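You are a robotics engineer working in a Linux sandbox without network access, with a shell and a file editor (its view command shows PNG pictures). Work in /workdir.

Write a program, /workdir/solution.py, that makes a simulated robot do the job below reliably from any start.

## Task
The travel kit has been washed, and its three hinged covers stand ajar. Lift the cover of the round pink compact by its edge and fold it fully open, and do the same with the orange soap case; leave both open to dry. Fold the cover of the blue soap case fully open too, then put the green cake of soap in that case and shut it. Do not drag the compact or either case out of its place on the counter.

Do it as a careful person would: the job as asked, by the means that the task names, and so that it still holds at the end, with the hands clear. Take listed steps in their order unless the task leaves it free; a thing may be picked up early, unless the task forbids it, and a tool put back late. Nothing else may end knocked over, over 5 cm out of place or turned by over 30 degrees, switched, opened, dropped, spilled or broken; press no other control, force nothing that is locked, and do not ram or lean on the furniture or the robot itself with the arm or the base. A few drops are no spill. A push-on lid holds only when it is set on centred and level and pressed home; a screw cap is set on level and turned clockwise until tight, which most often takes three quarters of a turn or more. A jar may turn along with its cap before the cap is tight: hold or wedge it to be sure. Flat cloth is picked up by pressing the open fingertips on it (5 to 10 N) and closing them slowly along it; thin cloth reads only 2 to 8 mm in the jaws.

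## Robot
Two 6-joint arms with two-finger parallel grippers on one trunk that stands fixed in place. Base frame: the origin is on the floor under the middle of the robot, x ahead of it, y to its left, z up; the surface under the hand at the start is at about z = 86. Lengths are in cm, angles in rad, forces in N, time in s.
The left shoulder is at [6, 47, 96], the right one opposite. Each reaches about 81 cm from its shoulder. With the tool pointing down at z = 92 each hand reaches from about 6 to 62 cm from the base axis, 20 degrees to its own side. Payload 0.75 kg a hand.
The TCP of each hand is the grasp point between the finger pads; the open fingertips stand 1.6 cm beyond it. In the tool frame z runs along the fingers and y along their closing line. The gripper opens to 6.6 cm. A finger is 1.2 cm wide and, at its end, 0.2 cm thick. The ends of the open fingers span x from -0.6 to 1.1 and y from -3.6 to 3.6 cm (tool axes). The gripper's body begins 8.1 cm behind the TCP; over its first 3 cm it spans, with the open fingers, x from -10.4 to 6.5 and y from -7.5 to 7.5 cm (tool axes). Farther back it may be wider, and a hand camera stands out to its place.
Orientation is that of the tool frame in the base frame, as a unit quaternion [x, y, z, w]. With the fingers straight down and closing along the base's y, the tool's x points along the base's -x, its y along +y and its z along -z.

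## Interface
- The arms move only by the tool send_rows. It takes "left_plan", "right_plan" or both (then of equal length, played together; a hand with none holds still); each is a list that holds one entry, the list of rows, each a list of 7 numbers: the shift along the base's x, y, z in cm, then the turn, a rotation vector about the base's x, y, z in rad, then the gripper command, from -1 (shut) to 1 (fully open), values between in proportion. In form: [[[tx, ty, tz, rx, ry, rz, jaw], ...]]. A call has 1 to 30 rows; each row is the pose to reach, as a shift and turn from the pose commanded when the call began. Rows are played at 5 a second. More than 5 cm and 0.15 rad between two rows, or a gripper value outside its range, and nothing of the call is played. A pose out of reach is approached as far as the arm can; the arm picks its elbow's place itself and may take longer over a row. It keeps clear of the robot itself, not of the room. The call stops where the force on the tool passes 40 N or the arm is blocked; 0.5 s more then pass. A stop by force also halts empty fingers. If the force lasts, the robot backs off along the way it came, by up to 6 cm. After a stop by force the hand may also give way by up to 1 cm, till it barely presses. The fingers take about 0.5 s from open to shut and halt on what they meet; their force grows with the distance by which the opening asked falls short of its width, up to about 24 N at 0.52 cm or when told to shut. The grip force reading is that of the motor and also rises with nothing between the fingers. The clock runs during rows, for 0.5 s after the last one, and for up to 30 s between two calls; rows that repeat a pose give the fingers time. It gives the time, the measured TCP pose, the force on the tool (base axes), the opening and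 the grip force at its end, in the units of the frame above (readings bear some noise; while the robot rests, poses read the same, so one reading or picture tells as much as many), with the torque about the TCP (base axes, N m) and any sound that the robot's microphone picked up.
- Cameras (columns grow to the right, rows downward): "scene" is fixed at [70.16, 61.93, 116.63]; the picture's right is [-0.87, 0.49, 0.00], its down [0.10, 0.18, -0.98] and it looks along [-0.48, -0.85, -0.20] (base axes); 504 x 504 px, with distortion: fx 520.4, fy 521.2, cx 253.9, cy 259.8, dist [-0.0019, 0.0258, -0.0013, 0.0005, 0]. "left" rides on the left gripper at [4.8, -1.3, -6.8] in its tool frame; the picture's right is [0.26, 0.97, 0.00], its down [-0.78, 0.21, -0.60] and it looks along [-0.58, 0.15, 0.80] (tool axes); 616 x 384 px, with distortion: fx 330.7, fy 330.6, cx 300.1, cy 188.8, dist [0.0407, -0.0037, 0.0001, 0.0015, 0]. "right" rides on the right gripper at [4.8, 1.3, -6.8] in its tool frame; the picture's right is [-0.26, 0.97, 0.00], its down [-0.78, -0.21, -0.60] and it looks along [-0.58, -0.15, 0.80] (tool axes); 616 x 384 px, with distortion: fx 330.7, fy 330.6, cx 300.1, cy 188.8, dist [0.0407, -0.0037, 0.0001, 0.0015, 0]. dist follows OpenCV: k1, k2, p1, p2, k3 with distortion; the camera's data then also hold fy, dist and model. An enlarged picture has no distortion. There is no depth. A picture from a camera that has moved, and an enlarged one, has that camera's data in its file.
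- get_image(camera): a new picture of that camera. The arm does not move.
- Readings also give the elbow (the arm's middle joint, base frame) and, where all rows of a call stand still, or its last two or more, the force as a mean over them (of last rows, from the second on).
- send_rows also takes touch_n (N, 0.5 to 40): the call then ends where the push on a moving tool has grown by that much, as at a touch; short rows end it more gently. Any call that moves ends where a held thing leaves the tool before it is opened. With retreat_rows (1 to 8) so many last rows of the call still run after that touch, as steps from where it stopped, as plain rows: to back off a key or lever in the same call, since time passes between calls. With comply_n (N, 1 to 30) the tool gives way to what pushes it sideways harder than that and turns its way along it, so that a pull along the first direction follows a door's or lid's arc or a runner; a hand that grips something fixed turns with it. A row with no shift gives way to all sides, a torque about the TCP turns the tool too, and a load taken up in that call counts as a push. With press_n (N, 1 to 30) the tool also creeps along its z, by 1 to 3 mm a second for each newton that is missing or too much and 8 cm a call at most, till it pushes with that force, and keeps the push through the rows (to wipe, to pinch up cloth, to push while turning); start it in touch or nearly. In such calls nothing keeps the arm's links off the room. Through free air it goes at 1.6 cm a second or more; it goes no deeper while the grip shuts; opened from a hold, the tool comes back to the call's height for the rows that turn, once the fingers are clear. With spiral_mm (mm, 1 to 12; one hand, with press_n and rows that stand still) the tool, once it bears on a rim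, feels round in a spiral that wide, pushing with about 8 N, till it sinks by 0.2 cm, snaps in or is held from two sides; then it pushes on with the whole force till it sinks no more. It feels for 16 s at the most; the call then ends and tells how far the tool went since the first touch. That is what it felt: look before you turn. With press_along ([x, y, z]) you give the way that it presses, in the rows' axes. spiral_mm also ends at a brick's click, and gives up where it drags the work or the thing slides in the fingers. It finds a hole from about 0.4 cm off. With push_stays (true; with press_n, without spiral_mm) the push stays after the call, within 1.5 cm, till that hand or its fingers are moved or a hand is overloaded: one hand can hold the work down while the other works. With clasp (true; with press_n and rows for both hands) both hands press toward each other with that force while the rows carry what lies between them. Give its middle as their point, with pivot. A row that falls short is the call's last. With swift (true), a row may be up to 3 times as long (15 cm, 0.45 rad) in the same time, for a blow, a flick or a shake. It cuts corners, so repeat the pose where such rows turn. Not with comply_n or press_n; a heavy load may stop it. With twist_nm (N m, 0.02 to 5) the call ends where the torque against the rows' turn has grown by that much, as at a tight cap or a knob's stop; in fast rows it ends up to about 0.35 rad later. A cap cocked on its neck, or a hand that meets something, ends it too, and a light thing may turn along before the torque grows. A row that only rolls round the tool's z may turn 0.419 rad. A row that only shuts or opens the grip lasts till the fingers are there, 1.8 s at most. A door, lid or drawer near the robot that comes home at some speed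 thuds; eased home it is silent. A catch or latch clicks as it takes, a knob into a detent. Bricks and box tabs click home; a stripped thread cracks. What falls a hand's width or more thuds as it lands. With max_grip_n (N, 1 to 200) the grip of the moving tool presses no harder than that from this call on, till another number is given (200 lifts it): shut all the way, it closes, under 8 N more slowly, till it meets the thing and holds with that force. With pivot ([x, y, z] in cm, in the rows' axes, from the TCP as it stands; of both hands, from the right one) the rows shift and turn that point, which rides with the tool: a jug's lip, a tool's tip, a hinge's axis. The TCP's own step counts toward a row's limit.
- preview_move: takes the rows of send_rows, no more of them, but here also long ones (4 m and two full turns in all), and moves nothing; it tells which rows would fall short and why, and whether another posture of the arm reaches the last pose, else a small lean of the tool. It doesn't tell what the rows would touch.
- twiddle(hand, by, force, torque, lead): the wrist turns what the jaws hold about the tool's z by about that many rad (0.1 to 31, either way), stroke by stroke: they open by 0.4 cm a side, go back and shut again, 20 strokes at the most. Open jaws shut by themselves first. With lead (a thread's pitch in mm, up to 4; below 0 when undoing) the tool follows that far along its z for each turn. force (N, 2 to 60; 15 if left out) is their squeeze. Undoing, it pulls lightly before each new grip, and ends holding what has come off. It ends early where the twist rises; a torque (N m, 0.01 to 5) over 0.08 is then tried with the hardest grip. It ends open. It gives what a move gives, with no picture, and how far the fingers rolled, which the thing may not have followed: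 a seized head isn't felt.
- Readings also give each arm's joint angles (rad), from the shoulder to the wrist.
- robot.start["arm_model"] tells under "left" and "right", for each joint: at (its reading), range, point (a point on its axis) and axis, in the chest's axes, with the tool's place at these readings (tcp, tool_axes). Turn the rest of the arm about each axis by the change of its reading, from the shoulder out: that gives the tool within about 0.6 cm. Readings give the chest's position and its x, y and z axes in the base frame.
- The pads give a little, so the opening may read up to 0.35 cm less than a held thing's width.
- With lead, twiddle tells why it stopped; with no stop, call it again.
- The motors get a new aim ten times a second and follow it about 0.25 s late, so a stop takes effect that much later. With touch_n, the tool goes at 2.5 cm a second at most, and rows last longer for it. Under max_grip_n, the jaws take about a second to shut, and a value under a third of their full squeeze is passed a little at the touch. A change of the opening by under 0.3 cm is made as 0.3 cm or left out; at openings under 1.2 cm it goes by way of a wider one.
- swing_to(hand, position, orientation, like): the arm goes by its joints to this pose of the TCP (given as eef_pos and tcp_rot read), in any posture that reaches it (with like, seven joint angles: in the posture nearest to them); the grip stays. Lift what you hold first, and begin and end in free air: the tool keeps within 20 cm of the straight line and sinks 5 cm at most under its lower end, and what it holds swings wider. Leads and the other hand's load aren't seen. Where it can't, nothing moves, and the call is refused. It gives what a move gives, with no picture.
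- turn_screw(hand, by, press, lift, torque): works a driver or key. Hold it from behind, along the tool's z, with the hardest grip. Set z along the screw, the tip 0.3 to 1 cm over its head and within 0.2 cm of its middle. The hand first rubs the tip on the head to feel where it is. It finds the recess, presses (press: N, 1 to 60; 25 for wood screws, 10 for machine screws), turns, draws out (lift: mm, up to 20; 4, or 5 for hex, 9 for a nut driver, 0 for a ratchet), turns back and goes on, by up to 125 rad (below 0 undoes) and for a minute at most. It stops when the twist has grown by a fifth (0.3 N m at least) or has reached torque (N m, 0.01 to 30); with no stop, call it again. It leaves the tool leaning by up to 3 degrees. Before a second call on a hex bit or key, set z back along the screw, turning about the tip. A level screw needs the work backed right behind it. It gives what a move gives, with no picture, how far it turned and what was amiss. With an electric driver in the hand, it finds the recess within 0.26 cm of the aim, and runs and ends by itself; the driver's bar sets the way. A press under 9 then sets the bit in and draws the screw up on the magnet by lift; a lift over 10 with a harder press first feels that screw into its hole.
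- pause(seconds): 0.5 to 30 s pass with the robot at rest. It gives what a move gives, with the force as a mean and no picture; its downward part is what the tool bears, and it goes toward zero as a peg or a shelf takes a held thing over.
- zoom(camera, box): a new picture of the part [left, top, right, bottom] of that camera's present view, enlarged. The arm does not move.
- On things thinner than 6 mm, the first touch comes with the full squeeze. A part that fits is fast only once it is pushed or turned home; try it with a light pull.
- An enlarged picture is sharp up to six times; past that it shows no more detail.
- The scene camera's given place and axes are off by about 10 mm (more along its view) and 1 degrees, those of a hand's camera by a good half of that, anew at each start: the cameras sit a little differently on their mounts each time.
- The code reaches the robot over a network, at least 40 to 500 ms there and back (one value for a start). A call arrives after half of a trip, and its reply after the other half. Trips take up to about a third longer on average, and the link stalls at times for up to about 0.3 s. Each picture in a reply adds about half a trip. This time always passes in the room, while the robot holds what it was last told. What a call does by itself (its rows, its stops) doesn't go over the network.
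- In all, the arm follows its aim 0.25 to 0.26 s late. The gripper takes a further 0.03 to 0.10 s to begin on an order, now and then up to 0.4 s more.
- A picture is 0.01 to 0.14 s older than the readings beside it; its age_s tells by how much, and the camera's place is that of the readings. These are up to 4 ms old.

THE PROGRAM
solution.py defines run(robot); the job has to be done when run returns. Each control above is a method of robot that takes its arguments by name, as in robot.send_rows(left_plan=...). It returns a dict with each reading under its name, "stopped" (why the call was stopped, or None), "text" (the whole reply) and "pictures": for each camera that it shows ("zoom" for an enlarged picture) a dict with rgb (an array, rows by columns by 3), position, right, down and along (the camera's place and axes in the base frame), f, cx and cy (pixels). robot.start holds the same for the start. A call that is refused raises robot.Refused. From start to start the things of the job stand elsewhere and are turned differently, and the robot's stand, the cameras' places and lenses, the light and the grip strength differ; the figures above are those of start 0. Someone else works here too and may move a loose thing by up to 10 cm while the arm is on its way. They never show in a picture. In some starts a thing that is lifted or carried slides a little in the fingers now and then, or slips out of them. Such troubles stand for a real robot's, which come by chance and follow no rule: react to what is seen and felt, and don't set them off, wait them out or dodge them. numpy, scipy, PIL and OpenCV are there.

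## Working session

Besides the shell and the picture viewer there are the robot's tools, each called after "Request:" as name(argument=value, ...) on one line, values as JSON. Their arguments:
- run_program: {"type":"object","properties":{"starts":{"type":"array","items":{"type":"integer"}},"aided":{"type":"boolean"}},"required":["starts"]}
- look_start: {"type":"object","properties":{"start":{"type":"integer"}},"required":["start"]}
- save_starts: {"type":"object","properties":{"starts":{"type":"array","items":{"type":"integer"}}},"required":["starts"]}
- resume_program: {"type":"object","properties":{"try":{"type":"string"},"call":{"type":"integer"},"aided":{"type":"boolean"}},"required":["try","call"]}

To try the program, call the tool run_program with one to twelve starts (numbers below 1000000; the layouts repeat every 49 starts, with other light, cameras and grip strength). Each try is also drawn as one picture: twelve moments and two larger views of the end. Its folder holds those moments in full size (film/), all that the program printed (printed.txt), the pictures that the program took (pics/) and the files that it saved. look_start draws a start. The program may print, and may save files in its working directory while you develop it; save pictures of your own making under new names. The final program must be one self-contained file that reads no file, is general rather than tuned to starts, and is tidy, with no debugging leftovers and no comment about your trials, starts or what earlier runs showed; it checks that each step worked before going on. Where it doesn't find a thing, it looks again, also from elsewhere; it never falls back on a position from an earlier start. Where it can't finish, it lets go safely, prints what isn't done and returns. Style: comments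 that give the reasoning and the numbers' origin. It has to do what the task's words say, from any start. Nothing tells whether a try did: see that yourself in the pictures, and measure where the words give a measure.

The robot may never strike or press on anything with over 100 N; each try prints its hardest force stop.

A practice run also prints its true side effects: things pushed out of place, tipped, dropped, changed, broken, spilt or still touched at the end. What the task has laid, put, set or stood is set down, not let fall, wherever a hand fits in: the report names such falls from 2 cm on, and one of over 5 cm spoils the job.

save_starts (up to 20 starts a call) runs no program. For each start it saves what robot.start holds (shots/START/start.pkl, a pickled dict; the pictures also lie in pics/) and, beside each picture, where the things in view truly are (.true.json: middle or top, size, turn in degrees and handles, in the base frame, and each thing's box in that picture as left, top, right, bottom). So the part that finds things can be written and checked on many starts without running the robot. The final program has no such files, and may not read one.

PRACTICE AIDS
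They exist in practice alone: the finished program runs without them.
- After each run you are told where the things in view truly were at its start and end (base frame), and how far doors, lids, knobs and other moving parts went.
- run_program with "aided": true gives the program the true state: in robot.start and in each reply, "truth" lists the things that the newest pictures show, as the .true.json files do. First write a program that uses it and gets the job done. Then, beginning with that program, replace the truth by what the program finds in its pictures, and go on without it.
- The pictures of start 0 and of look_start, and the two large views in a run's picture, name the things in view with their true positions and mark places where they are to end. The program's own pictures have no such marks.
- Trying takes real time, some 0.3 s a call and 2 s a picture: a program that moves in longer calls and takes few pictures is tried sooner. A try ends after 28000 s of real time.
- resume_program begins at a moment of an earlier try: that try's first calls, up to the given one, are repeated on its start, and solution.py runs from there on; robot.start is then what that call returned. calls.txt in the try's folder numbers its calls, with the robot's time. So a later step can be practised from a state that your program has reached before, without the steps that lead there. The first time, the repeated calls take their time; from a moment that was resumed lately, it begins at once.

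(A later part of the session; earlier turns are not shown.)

Request:
run_program(starts=[106,118,119,126,127,131,140,145,146,130], aided=true)

```text
start 106: the program ran to its end; ended at 526 s after 208 calls; force stops 0; side effects: none; picture: runs/032_start106/film.png
truly, at the start (base frame, cm): compact lid middle [46.5, -15.5, 90.0], turned to 50.0 degrees (shut 0.0, open 125.0); soap case lid middle [52.7, 9.4, 91.5], turned to 29.8 degrees (shut 0.0, open 130.0); soap case lid middle [35.7, 17.5, 91.5], turned to 29.8 degrees (shut 0.0, open 130.0); cake of soap middle [35.3, 1.8, 87.3], turned 179.0 degrees; soap case middle [53.1, 8.8, 87.6], turned 31.0 degrees; soap case middle [35.0, 17.5, 87.6], turned -90.0 degrees; powder compact middle [45.0, -15.5, 86.5], turned -90.0 degrees; press stud middle [51.6, 21.5, 86.7], turned -96.0 degrees; press stud middle [51.5, 24.2, 86.7], turned -100.0 degrees; press stud middle [51.8, 26.8, 86.7], turned -88.0 degrees; press stud middle [54.1, 21.6, 86.7], turned -91.0 degrees; stud tray middle [53.9, 23.0, 86.7], turned -90.0 degrees; press stud middle [54.1, 24.4, 86.7], turned -100.0 degrees; press stud middle [54.2, 26.9, 86.7], turned -99.0 degrees; tailor chalk middle [49.9, 35.9, 86.3], turned 20.0 degrees; press lever middle [67.7, 14.0, 114.3], turned to -0.0 degrees (shut 0.0, open 38.0)
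truly, at the end (base frame, cm): compact lid middle [50.7, -15.1, 89.8], turned to 125.0 degrees (shut 0.0, open 125.0); soap case lid middle [53.0, 9.4, 89.8], turned to -0.0 degrees (shut 0.0, open 130.0); soap case lid middle [41.0, 17.4, 91.6], turned to 130.0 degrees (shut 0.0, open 130.0); cake of soap middle [53.2, 9.0, 87.7], turned -155.0 degrees; soap case middle [53.0, 9.4, 87.6], turned 24.0 degrees; measuring jug middle [54.9, -40.5, 93.2], turned -60.0 degrees; tailor chalk middle [49.9, 35.9, 86.3], turned 20.0 degrees; folded glasses middle [51.9, -62.5, 88.1], turned -85.0 degrees; soap case middle [35.0, 17.4, 87.6], turned -90.0 degrees; press stud middle [51.8, 26.8, 86.7], turned -88.0 degrees; press stud middle [51.5, 24.2, 86.7], turned -100.0 degrees; press stud middle [54.2, 26.9, 86.7], turned -99.0 degrees; press stud middle [54.1, 24.4, 86.7], turned -100.0 degrees; press stud middle [51.6, 21.5, 86.7], turned -96.0 degrees
truly, parts that move: compact lid turns from 0 (shut) to 125 (open) degrees: 50 at the start, 49.9 to 125 on the way, 125 at the end; soap case lid turns from 0 (shut) to 130 (open) degrees: 29.8 at the start, 29.8 to 29.8 on the way, 29.8 at the end; soap case lid turns from 0 (shut) to 130 (open) degrees: 29.8 at the start, 29.8 to 29.8 on the way, 29.8 at the end; press lever turns from 0 (shut) to 38 (open) degrees: -0 at the start, -0 to -0 on the way, -0 at the end; peg jaw turns from 0 (shut) to 22 (open) degrees: -0 at the start, -0 to -0 on the way, -0 at the end; peg jaw turns from 0 (shut) to 22 (open) degrees: -0 at the start, -0 to -0 on the way, -0 at the end; soap case lid turns from 0 (shut) to 130 (open) degrees: 29.8 at the start, 29.8 to 29.8 on the way, 29.8 at the end; soap case lid turns from 0 (shut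) to 130 (open) degrees: 49.4 at the start, 49.4 to 130 on the way, 130 at the end
Stopped: no hand can get at the cover of the pink compact. Not done: checking the open covers.

start 118: the program ran to its end; ended at 403 s after 197 calls; force stops 0; side effects: none; picture: runs/032_start118/film.png
truly, at the start (base frame, cm): compact lid middle [52.0, -20.0, 90.0], turned to 50.0 degrees (shut 0.0, open 125.0); soap case lid middle [52.1, -8.6, 91.5], turned to 29.8 degrees (shut 0.0, open 130.0); soap case lid middle [41.2, 13.0, 91.5], turned to 29.8 degrees (shut 0.0, open 130.0); cake of soap middle [39.4, -12.9, 87.3], turned -43.0 degrees; soap case middle [52.6, -8.1, 87.6], turned 131.0 degrees; soap case middle [40.5, 13.0, 87.6], turned -90.0 degrees; powder compact middle [50.5, -20.0, 86.5], turned -90.0 degrees; press stud middle [51.6, 21.5, 86.7], turned -96.0 degrees; press stud middle [51.5, 24.2, 86.7], turned -100.0 degrees; measuring jug middle [60.3, -45.0, 93.2], turned -60.0 degrees; press stud middle [54.1, 21.6, 86.7], turned -91.0 degrees; stud tray middle [53.9, 23.0, 86.7], turned -90.0 degrees; press stud middle [51.8, 26.8, 86.7], turned -88.0 degrees; press stud middle [54.1, 24.4, 86.7], turned -100.0 degrees; press stud middle [54.2, 26.9, 86.7], turned -99.0 degrees; press lever middle [67.7, 14.0, 114.3], turned to -0.0 degrees (shut 0.0, open 38.0)
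truly, at the end (base frame, cm): compact lid middle [56.2, -19.8, 89.8], turned to 124.9 degrees (shut 0.0, open 125.0); soap case lid middle [51.5, -7.9, 89.8], turned to -0.0 degrees (shut 0.0, open 130.0); soap case lid middle [46.3, 13.1, 91.6], turned to 130.0 degrees (shut 0.0, open 130.0); cake of soap middle [51.0, -8.0, 87.7], turned -45.0 degrees; soap case middle [51.5, -7.9, 87.6], turned 134.0 degrees; thread spool middle [50.9, 44.0, 88.6], turned 0.0 degrees; thimble middle [48.9, 50.0, 87.1], turned 0.0 degrees; tailor chalk middle [49.9, 35.9, 86.3], turned 20.0 degrees; measuring jug middle [60.3, -45.0, 93.2], turned -60.0 degrees; leather tab middle [51.9, 60.0, 86.2], turned -86.0 degrees; thread spool middle [58.9, 45.0, 88.6], turned 0.0 degrees; press stud middle [51.8, 26.8, 86.7], turned -88.0 degrees; bobbin middle [58.9, 38.0, 86.6], turned 0.0 degrees; press stud middle [51.5, 24.2, 86.7], turned -100.0 degrees; folded glasses middle [57.4, -67.0, 88.1], turned -85.0 degrees; leather tab middle [58.9, 61.0, 86.2], turned -86.0 degrees
truly, parts that move: compact lid turns from 0 (shut) to 125 (open) degrees: 50 at the start, 49.9 to 125 on the way, 124.9 at the end; soap case lid turns from 0 (shut) to 130 (open) degrees: 29.8 at the start, 29.8 to 29.8 on the way, 29.8 at the end; soap case lid turns from 0 (shut) to 130 (open) degrees: 29.8 at the start, 29.8 to 57.4 on the way, 57.4 at the end; press lever turns from 0 (shut) to 38 (open) degrees: -0 at the start, -0 to -0 on the way, -0 at the end; platform top drawer slides from 0 (shut) to 346 (open) mm: 0 at the start, 0 to 0 on the way, 0 at the end; peg jaw turns from 0 (shut) to 22 (open) degrees: -0 at the start, -0 to -0 on the way, -0 at the end; soap case lid turns from 0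 (shut) to 130 (open) degrees: 29.8 at the start, 29.8 to 29.8 on the way, 29.8 at the end; soap case lid turns from 0 (shut) to 130 (open) degrees: 29.8 at the start, 29.8 to 29.8 on the way, 29.8 at the end

start 119: the program ran to its end; ended at 372 s after 160 calls; force stops 0; side effects: soap case tipped; soap case was pushed out of place; picture: runs/032_start119/film.png
truly, at the start (base frame, cm): compact lid middle [47.6, -15.0, 90.0], turned to 50.0 degrees (shut 0.0, open 125.0); soap case lid middle [51.1, 9.6, 91.5], turned to 29.8 degrees (shut 0.0, open 130.0); soap case lid middle [36.8, 18.0, 91.5], turned to 29.8 degrees (shut 0.0, open 130.0); cake of soap middle [32.9, -6.3, 87.3], turned 93.0 degrees; soap case middle [51.6, 10.0, 87.6], turned 129.0 degrees; soap case middle [36.1, 18.0, 87.6], turned -90.0 degrees; powder compact middle [46.1, -15.0, 86.5], turned -90.0 degrees; press stud middle [56.6, 26.5, 86.7], turned -96.0 degrees; press stud middle [56.5, 29.2, 86.7], turned -100.0 degrees; press stud middle [59.1, 26.6, 86.7], turned -91.0 degrees; press stud middle [56.8, 31.8, 86.7], turned -88.0 degrees; stud tray middle [58.9, 28.0, 86.7], turned -90.0 degrees; press stud middle [59.1, 29.4, 86.7], turned -100.0 degrees; press stud middle [59.2, 31.9, 86.7], turned -99.0 degrees; tailor chalk middle [54.9, 40.9, 86.3], turned 20.0 degrees; measuring jug middle [55.9, -40.0, 93.2], turned -60.0 degrees
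truly, at the end (base frame, cm): compact lid middle [51.9, -14.7, 89.8], turned to 125.0 degrees (shut 0.0, open 125.0); soap case lid middle [45.3, 9.2, 87.4], turned to 93.7 degrees (shut 0.0, open 130.0); soap case lid middle [42.0, 18.1, 91.6], turned to 130.0 degrees (shut 0.0, open 130.0); cake of soap middle [32.9, -6.3, 87.3], turned 93.0 degrees; soap case middle [51.4, 9.8, 89.7], turned 96.0 degrees; measuring jug middle [55.9, -40.0, 93.2], turned -60.0 degrees; thread spool middle [55.9, 49.0, 88.6], turned 0.0 degrees; thimble middle [53.9, 55.0, 87.1], turned 0.0 degrees; folded glasses middle [53.0, -62.0, 88.1], turned -85.0 degrees; tailor chalk middle [54.9, 40.9, 86.3], turned 20.0 degrees; soap case middle [36.0, 18.1, 87.6], turned -90.0 degrees; press stud middle [56.8, 31.8, 86.7], turned -88.0 degrees; press stud middle [56.5, 29.2, 86.7], turned -100.0 degrees; press stud middle [59.2, 31.9, 86.7], turned -99.0 degrees; thread spool middle [63.9, 50.0, 88.6], turned 0.0 degrees; leather tab middle [56.9, 65.0, 86.2], turned -86.0 degrees
truly, parts that move: compact lid turns from 0 (shut) to 125 (open) degrees: 50 at the start, 49.9 to 125 on the way, 125 at the end; soap case lid turns from 0 (shut) to 130 (open) degrees: 29.8 at the start, 29.8 to 29.8 on the way, 29.8 at the end; soap case lid turns from 0 (shut) to 130 (open) degrees: 29.8 at the start, 29.8 to 29.8 on the way, 29.8 at the end; platform top drawer slides from 0 (shut) to 346 (open) mm: 0 at the start, 0 to 0 on the way, 0 at the end; platform third drawer slides from 0 (shut) to 346 (open) mm: 0 at the start, 0 to 0 on the way, 0 at the end; soap case lid turns from 0 (shut) to 130 (open) degrees: 29.8 at the start, 29.8 to 60 on the way, 59.9 at the end; soap case lid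 turns from 0 (shut) to 130 (open) degrees: 29.8 at the start, 29.8 to 29.8 on the way, 29.8 at the end; soap case lid turns from 0 (shut) to 130 (open) degrees: 29.8 at the start, 29.8 to 29.8 on the way, 29.8 at the end
Stopped: the blue case is nowhere to be seen. Not done: opening the blue case, putting the soap in, shutting the blue case, checking the open covers.

start 126: the program ran to its end; ended at 426 s after 211 calls; force stops 0; side effects: none; picture: runs/032_start126/film.png
truly, at the start (base frame, cm): compact lid middle [51.5, -15.1, 90.0], turned to 50.0 degrees (shut 0.0, open 125.0); soap case lid middle [53.3, 2.6, 91.5], turned to 29.8 degrees (shut 0.0, open 130.0); soap case lid middle [40.7, 17.9, 91.5], turned to 29.8 degrees (shut 0.0, open 130.0); cake of soap middle [40.7, 1.0, 87.3], turned -115.0 degrees; soap case middle [54.0, 2.6, 87.6], turned 93.0 degrees; soap case middle [40.0, 17.9, 87.6], turned -90.0 degrees; folded glasses middle [56.9, -62.1, 88.1], turned -85.0 degrees; silver bangle middle [57.9, -78.1, 86.6], turned 0.0 degrees; press stud middle [56.6, 16.5, 86.7], turned -96.0 degrees; press stud middle [56.5, 19.2, 86.7], turned -100.0 degrees; press stud middle [56.8, 21.8, 86.7], turned -88.0 degrees; press stud middle [59.1, 16.6, 86.7], turned -91.0 degrees; stud tray middle [58.9, 18.0, 86.7], turned -90.0 degrees; press stud middle [59.1, 19.4, 86.7], turned -100.0 degrees; press stud middle [59.2, 21.9, 86.7], turned -99.0 degrees; measuring jug middle [59.9, -40.2, 93.2], turned -60.0 degrees
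truly, at the end (base frame, cm): compact lid middle [55.9, -14.8, 89.8], turned to 125.0 degrees (shut 0.0, open 125.0); soap case lid middle [53.4, 2.0, 89.8], turned to -0.0 degrees (shut 0.0, open 130.0); soap case lid middle [45.7, 18.1, 91.6], turned to 130.0 degrees (shut 0.0, open 130.0); cake of soap middle [53.6, 2.0, 87.7], turned -93.0 degrees; soap case middle [53.4, 2.0, 87.6], turned 87.0 degrees; thimble middle [53.9, 45.0, 87.1], turned 0.0 degrees; thread spool middle [55.9, 39.0, 88.6], turned 0.0 degrees; measuring jug middle [59.9, -40.2, 93.2], turned -60.0 degrees; leather tab middle [56.9, 55.0, 86.2], turned -86.0 degrees; soap case middle [39.7, 18.1, 87.6], turned -90.0 degrees; folded glasses middle [56.9, -62.1, 88.1], turned -85.0 degrees; tailor chalk middle [54.9, 30.9, 86.3], turned 20.0 degrees
truly, parts that move: compact lid turns from 0 (shut) to 125 (open) degrees: 50 at the start, 49.9 to 125 on the way, 125 at the end; soap case lid turns from 0 (shut) to 130 (open) degrees: 29.8 at the start, 29.8 to 29.8 on the way, 29.8 at the end; soap case lid turns from 0 (shut) to 130 (open) degrees: 29.8 at the start, 29.8 to 29.8 on the way, 29.8 at the end; platform top drawer slides from 0 (shut) to 346 (open) mm: 0 at the start, 0 to 0 on the way, 0 at the end; press lever turns from 0 (shut) to 38 (open) degrees: -0 at the start, -0 to -0 on the way, -0 at the end; platform third drawer slides from 0 (shut) to 346 (open) mm: 0 at the start, 0 to 0 on the way, 0 at the end; soap case lid turns from 0 (shut) to 130 (open) degrees: 50.1 at the start, 50.1 to 60.8 on the way, 60.8 at the end; soap case lid turns from 0 (shut) to 130 (open) degrees: 60.8 at the start, 60.8 to 60.8 on the way, 60.8 at the end

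start 127: the program ran to its end; ended at 587 s after 236 calls; force stops 0; side effects: none; picture: runs/032_start127/film.png
truly, at the start (base frame, cm): compact lid middle [50.5, -20.0, 90.0], turned to 50.0 degrees (shut 0.0, open 125.0); soap case lid middle [50.9, 5.3, 91.5], turned to 29.8 degrees (shut 0.0, open 130.0); soap case lid middle [39.7, 13.0, 91.5], turned to 29.8 degrees (shut 0.0, open 130.0); cake of soap middle [36.8, -11.1, 87.3], turned -128.0 degrees; soap case middle [50.6, 4.6, 87.6], turned -21.0 degrees; soap case middle [39.0, 13.0, 87.6], turned -90.0 degrees; folded glasses middle [55.9, -67.0, 88.1], turned -85.0 degrees; silver bangle middle [56.9, -83.0, 86.6], turned 0.0 degrees; press stud middle [51.6, 21.5, 86.7], turned -96.0 degrees; press stud middle [51.5, 24.2, 86.7], turned -100.0 degrees; press stud middle [54.1, 21.6, 86.7], turned -91.0 degrees; press stud middle [51.8, 26.8, 86.7], turned -88.0 degrees; stud tray middle [53.9, 23.0, 86.7], turned -90.0 degrees; press stud middle [54.1, 24.4, 86.7], turned -100.0 degrees; press stud middle [54.2, 26.9, 86.7], turned -99.0 degrees; tailor chalk middle [49.9, 35.9, 86.3], turned 20.0 degrees
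truly, at the end (base frame, cm): compact lid middle [54.6, -19.7, 89.8], turned to 125.0 degrees (shut 0.0, open 125.0); soap case lid middle [50.7, 5.1, 89.8], turned to -0.0 degrees (shut 0.0, open 130.0); soap case lid middle [44.7, 13.6, 91.6], turned to 130.0 degrees (shut 0.0, open 130.0); cake of soap middle [50.5, 5.0, 87.7], turned 155.0 degrees; soap case middle [50.8, 5.1, 87.6], turned -22.0 degrees; measuring jug middle [58.8, -45.0, 93.2], turned -60.0 degrees; folded glasses middle [55.9, -67.0, 88.1], turned -85.0 degrees; powder compact middle [48.9, -20.1, 86.5], turned -86.0 degrees; press stud middle [51.6, 21.5, 86.7], turned -96.0 degrees; soap case middle [38.7, 13.5, 87.6], turned -89.0 degrees
truly, parts that move: compact lid turns from 0 (shut) to 125 (open) degrees: 50 at the start, 49.9 to 125 on the way, 125 at the end; soap case lid turns from 0 (shut) to 130 (open) degrees: 29.8 at the start, 29.8 to 29.8 on the way, 29.8 at the end; soap case lid turns from 0 (shut) to 130 (open) degrees: 29.8 at the start, 29.8 to 29.8 on the way, 29.8 at the end; cleaner start button slides from 0 (shut) to 3 (open) mm: -0 at the start, -0 to -0 on the way, -0 at the end; platform top drawer slides from 0 (shut) to 346 (open) mm: 0 at the start, 0 to 0 on the way, 0 at the end; peg jaw turns from 0 (shut) to 22 (open) degrees: -0 at the start, -0 to -0 on the way, -0 at the end; peg jaw turns from 0 (shut) to 22 (open) degrees: -0 at the start, -0 to -0 on the way, -0 at the end; peg jaw turns from 0 (shut) to 22 (open) degrees: -0 at the start, -0 to -0 on the way, -0 at the end

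start 131: the program ran to its end; ended at 339 s after 163 calls; force stops 1, the hardest at 40 N; side effects: soap case tipped; soap case was pushed out of place; picture: runs/032_start131/film.png
truly, at the start (base frame, cm): compact lid middle [51.0, -20.0, 90.0], turned to 50.0 degrees (shut 0.0, open 125.0); soap case lid middle [56.3, -8.4, 91.5], turned to 29.8 degrees (shut 0.0, open 130.0); soap case lid middle [40.2, 13.0, 91.5], turned to 29.8 degrees (shut 0.0, open 130.0); cake of soap middle [31.5, -13.2, 87.3], turned -12.0 degrees; soap case middle [57.0, -8.6, 87.6], turned 72.0 degrees; soap case middle [39.5, 13.0, 87.6], turned -90.0 degrees; powder compact middle [49.5, -20.0, 86.5], turned -90.0 degrees; measuring jug middle [59.4, -45.0, 93.2], turned -60.0 degrees; press stud middle [51.6, 21.5, 86.7], turned -96.0 degrees; press stud middle [51.5, 24.2, 86.7], turned -100.0 degrees; press stud middle [54.1, 21.6, 86.7], turned -91.0 degrees; stud tray middle [53.9, 23.0, 86.7], turned -90.0 degrees; press stud middle [51.8, 26.8, 86.7], turned -88.0 degrees; press stud middle [54.1, 24.4, 86.7], turned -100.0 degrees; press stud middle [54.2, 26.9, 86.7], turned -99.0 degrees; dosing cup middle [69.4, -29.0, 89.0], turned 0.0 degrees
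truly, at the end (base frame, cm): compact lid middle [55.3, -19.6, 89.8], turned to 125.0 degrees (shut 0.0, open 125.0); soap case lid middle [49.3, -6.8, 86.8], turned to 105.8 degrees (shut 0.0, open 130.0); soap case lid middle [45.5, 13.0, 91.6], turned to 130.0 degrees (shut 0.0, open 130.0); cake of soap middle [31.5, -13.2, 87.3], turned -12.0 degrees; soap case middle [55.0, -9.1, 89.7], turned 68.0 degrees; thread spool middle [50.9, 44.0, 88.6], turned 0.0 degrees; thimble middle [48.9, 50.0, 87.1], turned 0.0 degrees; tailor chalk middle [49.9, 35.9, 86.3], turned 20.0 degrees; measuring jug middle [59.4, -45.0, 93.2], turned -60.0 degrees; leather tab middle [51.9, 60.0, 86.2], turned -86.0 degrees; thread spool middle [58.9, 45.0, 88.6], turned 0.0 degrees; press stud middle [51.8, 26.8, 86.7], turned -88.0 degrees; bobbin middle [58.9, 38.0, 86.6], turned 0.0 degrees; press stud middle [51.5, 24.2, 86.7], turned -100.0 degrees; folded glasses middle [56.4, -67.0, 88.1], turned -85.0 degrees; press stud middle [54.2, 26.9, 86.7], turned -99.0 degrees
truly, parts that move: compact lid turns from 0 (shut) to 125 (open) degrees: 50 at the start, 49.9 to 125 on the way, 125 at the end; soap case lid turns from 0 (shut) to 130 (open) degrees: 29.8 at the start, 29.8 to 29.8 on the way, 29.8 at the end; soap case lid turns from 0 (shut) to 130 (open) degrees: 29.8 at the start, 29.8 to 29.8 on the way, 29.8 at the end; press lever turns from 0 (shut) to 38 (open) degrees: -0 at the start, -0 to -0 on the way, -0 at the end; peg jaw turns from 0 (shut) to 22 (open) degrees: -0 at the start, -0 to -0 on the way, -0 at the end; peg jaw turns from 0 (shut) to 22 (open) degrees: -0 at the start, -0 to -0 on the way, -0 at the end; soap case lid turns from 0 (shut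) to 130 (open) degrees: 29.8 at the start, 29.8 to 59.6 on the way, 59.5 at the end; soap case lid turns from 0 (shut) to 130 (open) degrees: 29.8 at the start, 29.8 to 130 on the way, 130 at the end
Stopped: no hand can get at the cover of the blue case. Not done: opening the blue case, putting the soap in, shutting the blue case, checking the open covers.

start 140: the program ran to its end; ended at 521 s after 228 calls; force stops 0; side effects: none; picture: runs/032_start140/film.png
truly, at the start (base frame, cm): compact lid middle [46.5, -23.4, 90.0], turned to 50.0 degrees (shut 0.0, open 125.0); soap case lid middle [53.0, -3.7, 91.5], turned to 29.8 degrees (shut 0.0, open 130.0); soap case lid middle [35.7, 9.6, 91.5], turned to 29.8 degrees (shut 0.0, open 130.0); cake of soap middle [37.2, -4.8, 87.3], turned -139.0 degrees; soap case middle [53.1, -3.0, 87.6], turned 175.0 degrees; soap case middle [35.0, 9.6, 87.6], turned -90.0 degrees; powder compact middle [45.0, -23.4, 86.5], turned -90.0 degrees; press stud middle [51.6, 11.5, 86.7], turned -96.0 degrees; press stud middle [51.5, 14.2, 86.7], turned -100.0 degrees; press stud middle [51.8, 16.8, 86.7], turned -88.0 degrees; press stud middle [54.1, 11.6, 86.7], turned -91.0 degrees; stud tray middle [53.9, 13.0, 86.7], turned -90.0 degrees; tailor chalk middle [49.9, 25.9, 86.3], turned 20.0 degrees; press stud middle [54.1, 14.4, 86.7], turned -100.0 degrees; press stud middle [54.2, 16.9, 86.7], turned -99.0 degrees; thread spool middle [50.9, 34.0, 88.6], turned 0.0 degrees
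truly, at the end (base frame, cm): compact lid middle [50.7, -22.9, 89.8], turned to 125.0 degrees (shut 0.0, open 125.0); soap case lid middle [51.5, -1.9, 89.8], turned to -0.0 degrees (shut 0.0, open 130.0); soap case lid middle [40.9, 9.7, 91.6], turned to 130.0 degrees (shut 0.0, open 130.0); cake of soap middle [51.5, -1.4, 87.7], turned 178.0 degrees; soap case middle [51.5, -1.9, 87.6], turned 179.0 degrees; measuring jug middle [54.9, -48.5, 93.2], turned -60.0 degrees; thimble middle [48.9, 40.0, 87.1], turned 0.0 degrees; thread spool middle [50.9, 34.0, 88.6], turned 0.0 degrees; leather tab middle [51.9, 50.0, 86.2], turned -86.0 degrees; powder compact middle [45.0, -23.5, 86.5], turned -84.0 degrees; tailor chalk middle [49.9, 25.9, 86.3], turned 20.0 degrees; folded glasses middle [51.9, -70.4, 88.1], turned -85.0 degrees; thread spool middle [58.9, 35.0, 88.6], turned 0.0 degrees; leather tab middle [58.9, 51.0, 86.2], turned -86.0 degrees
truly, parts that move: compact lid turns from 0 (shut) to 125 (open) degrees: 50 at the start, 49.9 to 125 on the way, 125 at the end; soap case lid turns from 0 (shut) to 130 (open) degrees: 29.8 at the start, 29.8 to 29.8 on the way, 29.8 at the end; soap case lid turns from 0 (shut) to 130 (open) degrees: 29.8 at the start, 29.8 to 51.9 on the way, 51.9 at the end; press lever turns from 0 (shut) to 38 (open) degrees: -0 at the start, -0 to -0 on the way, -0 at the end; peg jaw turns from 0 (shut) to 22 (open) degrees: -0 at the start, -0 to -0 on the way, -0 at the end; peg jaw turns from 0 (shut) to 22 (open) degrees: -0 at the start, -0 to -0 on the way, -0 at the end; soap case lid turns from 0 (shut) to 130 (open) degrees: 29.8 at the start, 29.8 to 29.8 on the way, 29.8 at the end; soap case lid turns from 0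 (shut) to 130 (open) degrees: 55 at the start, 55 to 62.8 on the way, 62.8 at the end

start 145: the program ran to its end; ended at 446 s after 201 calls; force stops 0; side effects: none; picture: runs/032_start145/film.png
truly, at the start (base frame, cm): compact lid middle [51.5, -13.4, 90.0], turned to 50.0 degrees (shut 0.0, open 125.0); soap case lid middle [53.9, 6.7, 91.5], turned to 29.8 degrees (shut 0.0, open 130.0); soap case lid middle [40.7, 19.6, 91.5], turned to 29.8 degrees (shut 0.0, open 130.0); cake of soap middle [40.7, -11.1, 87.3], turned 129.0 degrees; soap case middle [54.0, 7.4, 87.6], turned 170.0 degrees; soap case middle [40.0, 19.6, 87.6], turned -90.0 degrees; folded glasses middle [56.9, -60.4, 88.1], turned -85.0 degrees; silver bangle middle [57.9, -76.4, 86.6], turned 0.0 degrees; press stud middle [56.6, 21.5, 86.7], turned -96.0 degrees; press stud middle [56.5, 24.2, 86.7], turned -100.0 degrees; press stud middle [56.8, 26.8, 86.7], turned -88.0 degrees; press stud middle [59.1, 21.6, 86.7], turned -91.0 degrees; stud tray middle [58.9, 23.0, 86.7], turned -90.0 degrees; press stud middle [59.1, 24.4, 86.7], turned -100.0 degrees; powder compact middle [50.0, -13.4, 86.5], turned -90.0 degrees; press stud middle [59.2, 26.9, 86.7], turned -99.0 degrees
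truly, at the end (base frame, cm): compact lid middle [55.6, -12.9, 89.8], turned to 125.0 degrees (shut 0.0, open 125.0); soap case lid middle [54.6, 6.9, 89.8], turned to -0.0 degrees (shut 0.0, open 130.0); soap case lid middle [45.9, 19.7, 91.6], turned to 130.0 degrees (shut 0.0, open 130.0); cake of soap middle [54.5, 6.9, 87.7], turned 170.0 degrees; soap case middle [54.6, 6.9, 87.6], turned 172.0 degrees; thread spool middle [55.9, 44.0, 88.6], turned 0.0 degrees; measuring jug middle [59.9, -38.5, 93.2], turned -60.0 degrees; soap case middle [39.8, 19.7, 87.6], turned -90.0 degrees; tailor chalk middle [54.9, 35.9, 86.3], turned 20.0 degrees; folded glasses middle [56.9, -60.4, 88.1], turned -85.0 degrees
truly, parts that move: compact lid turns from 0 (shut) to 125 (open) degrees: 50 at the start, 49.9 to 125 on the way, 125 at the end; soap case lid turns from 0 (shut) to 130 (open) degrees: 29.8 at the start, 29.8 to 60.9 on the way, 60.9 at the end; soap case lid turns from 0 (shut) to 130 (open) degrees: 29.8 at the start, 29.8 to 29.8 on the way, 29.8 at the end; platform top drawer slides from 0 (shut) to 346 (open) mm: 0 at the start, 0 to 0 on the way, 0 at the end; peg jaw turns from 0 (shut) to 22 (open) degrees: -0 at the start, -0 to -0 on the way, -0 at the end; platform third drawer slides from 0 (shut) to 346 (open) mm: 0 at the start, 0 to 0 on the way, 0 at the end; press lever turns from 0 (shut) to 38 (open) degrees: -0 at the start, -0 to -0 on the way, -0 at the end; soap case lid turns from 0 (shut) to 130 (open) degrees: 50.1 at the start, 50.1 to 60.5 on the way, 60.5 at the end

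start 146: the program ran to its end; ended at 516 s after 226 calls; force stops 0; side effects: none; picture: runs/032_start146/film.png
truly, at the start (base frame, cm): compact lid middle [53.1, -10.0, 90.0], turned to 50.0 degrees (shut 0.0, open 125.0); soap case lid middle [57.5, 10.4, 91.5], turned to 29.8 degrees (shut 0.0, open 130.0); soap case lid middle [42.3, 23.0, 91.5], turned to 29.8 degrees (shut 0.0, open 130.0); cake of soap middle [40.9, -6.7, 87.3], turned -109.0 degrees; soap case middle [58.2, 10.1, 87.6], turned 69.0 degrees; soap case middle [41.6, 23.0, 87.6], turned -90.0 degrees; folded glasses middle [58.5, -57.0, 88.1], turned -85.0 degrees; silver bangle middle [59.5, -73.0, 86.6], turned 0.0 degrees; press stud middle [51.6, 31.5, 86.7], turned -96.0 degrees; press stud middle [51.5, 34.2, 86.7], turned -100.0 degrees; press stud middle [54.1, 31.6, 86.7], turned -91.0 degrees; stud tray middle [53.9, 33.0, 86.7], turned -90.0 degrees; press stud middle [51.8, 36.8, 86.7], turned -88.0 degrees; press stud middle [54.1, 34.4, 86.7], turned -100.0 degrees; press stud middle [54.2, 36.9, 86.7], turned -99.0 degrees; press lever middle [67.7, 24.0, 114.3], turned to -0.0 degrees (shut 0.0, open 38.0)
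truly, at the end (base frame, cm): compact lid middle [56.4, -12.8, 89.8], turned to 125.0 degrees (shut 0.0, open 125.0); soap case lid middle [58.0, 10.2, 89.8], turned to -0.0 degrees (shut 0.0, open 130.0); soap case lid middle [47.4, 22.9, 91.6], turned to 130.0 degrees (shut 0.0, open 130.0); cake of soap middle [58.2, 9.7, 87.7], turned -111.0 degrees; soap case middle [58.0, 10.2, 87.6], turned 72.0 degrees; tailor chalk middle [49.9, 45.9, 86.3], turned 20.0 degrees; press stud middle [51.8, 36.8, 86.7], turned -88.0 degrees; press stud middle [51.5, 34.2, 86.7], turned -100.0 degrees; soap case middle [41.4, 23.0, 87.6], turned -91.0 degrees; press stud middle [54.2, 36.9, 86.7], turned -99.0 degrees; press stud middle [51.6, 31.5, 86.7], turned -96.0 degrees; press stud middle [54.1, 34.4, 86.7], turned -100.0 degrees; stud tray middle [53.9, 33.0, 86.7], turned -90.0 degrees; press stud middle [54.1, 31.6, 86.7], turned -91.0 degrees; folded glasses middle [58.5, -57.0, 88.1], turned -85.0 degrees; measuring jug middle [61.5, -35.0, 93.2], turned -60.0 degrees
truly, parts that move: compact lid turns from 0 (shut) to 125 (open) degrees: 50 at the start, 49.9 to 125 on the way, 125 at the end; soap case lid turns from 0 (shut) to 130 (open) degrees: 29.8 at the start, 29.8 to 29.8 on the way, 29.8 at the end; soap case lid turns from 0 (shut) to 130 (open) degrees: 29.8 at the start, 29.8 to 130 on the way, 130 at the end; press lever turns from 0 (shut) to 38 (open) degrees: -0 at the start, -0 to -0 on the way, -0 at the end; cleaner start button slides from 0 (shut) to 3 (open) mm: -0 at the start, -0 to -0 on the way, -0 at the end; platform top drawer slides from 0 (shut) to 346 (open) mm: 0 at the start, 0 to 0 on the way, 0 at the end; peg jaw turns from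 0 (shut) to 22 (open) degrees: -0 at the start, -0 to -0 on the way, -0 at the end; peg jaw turns from 0 (shut) to 22 (open) degrees: -0 at the start, -0 to -0 on the way, -0 at the end

start 130: the program ran to its end; ended at 278 s after 140 calls; force stops 0; side effects: soap case tipped; soap case was pushed out of place; soap case is still touched; picture: runs/032_start130/film.png
truly, at the start (base frame, cm): compact lid middle [46.5, -9.6, 90.0], turned to 50.0 degrees (shut 0.0, open 125.0); soap case lid middle [37.5, 12.1, 91.5], turned to 29.8 degrees (shut 0.0, open 130.0); soap case lid middle [35.7, 23.4, 91.5], turned to 29.8 degrees (shut 0.0, open 130.0); cake of soap middle [31.7, -7.5, 87.3], turned -50.0 degrees; soap case middle [37.6, 12.8, 87.6], turned 174.0 degrees; soap case middle [35.0, 23.4, 87.6], turned -90.0 degrees; powder compact middle [45.0, -9.6, 86.5], turned -90.0 degrees; press stud middle [51.5, 24.2, 86.7], turned -100.0 degrees; press stud middle [51.8, 26.8, 86.7], turned -88.0 degrees; press stud middle [51.6, 21.5, 86.7], turned -96.0 degrees; tailor chalk middle [49.9, 35.9, 86.3], turned 20.0 degrees; press stud middle [54.1, 24.4, 86.7], turned -100.0 degrees; press stud middle [54.2, 26.9, 86.7], turned -99.0 degrees; stud tray middle [53.9, 23.0, 86.7], turned -90.0 degrees; press stud middle [54.1, 21.6, 86.7], turned -91.0 degrees; thread spool middle [50.9, 44.0, 88.6], turned 0.0 degrees
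truly, at the end (base frame, cm): compact lid middle [50.7, -9.0, 89.8], turned to 125.0 degrees (shut 0.0, open 125.0); soap case lid middle [31.3, 49.8, 109.3], turned to 75.9 degrees (shut 0.0, open 130.0); soap case lid middle [41.2, 25.5, 91.6], turned to 130.0 degrees (shut 0.0, open 130.0); cake of soap middle [31.7, -7.5, 87.3], turned -50.0 degrees; soap case middle [28.9, 44.4, 108.4], turned -36.0 degrees; thread spool middle [50.9, 44.0, 88.6], turned 0.0 degrees; thimble middle [48.9, 50.0, 87.1], turned 0.0 degrees; soap case middle [35.3, 24.3, 87.6], turned -79.0 degrees; folded glasses middle [51.9, -56.6, 88.1], turned -85.0 degrees; measuring jug middle [54.9, -34.6, 93.2], turned -60.0 degrees; tailor chalk middle [49.9, 35.9, 86.3], turned 20.0 degrees; leather tab middle [51.9, 60.0, 86.2], turned -86.0 degrees; thread spool middle [58.9, 45.0, 88.6], turned 0.0 degrees; press stud middle [51.8, 26.8, 86.7], turned -88.0 degrees; bobbin middle [58.9, 38.0, 86.6], turned 0.0 degrees; press stud middle [51.5, 24.2, 86.7], turned -100.0 degrees
truly, parts that move: compact lid turns from 0 (shut) to 125 (open) degrees: 50 at the start, 49.9 to 125 on the way, 125 at the end; soap case lid turns from 0 (shut) to 130 (open) degrees: 29.8 at the start, 29.8 to 29.8 on the way, 29.8 at the end; soap case lid turns from 0 (shut) to 130 (open) degrees: 29.8 at the start, 29.8 to 29.8 on the way, 29.8 at the end; platform top drawer slides from 0 (shut) to 346 (open) mm: 0 at the start, 0 to 0 on the way, 0 at the end; peg jaw turns from 0 (shut) to 22 (open) degrees: -0 at the start, -0 to -0 on the way, -0 at the end; peg jaw turns from 0 (shut) to 22 (open) degrees: -0 at the start, -0 to -0 on the way, -0 at the end; peg jaw turns from 0 (shut) to 22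 (open) degrees: -0 at the start, -0 to -0 on the way, -0 at the end; soap case lid turns from 0 (shut) to 130 (open) degrees: 29.8 at the start, 29.8 to 29.8 on the way, 29.8 at the end
Stopped: the blue case is nowhere to be seen. Not done: opening the blue case, putting the soap in, shutting the blue case, checking the open covers.
```

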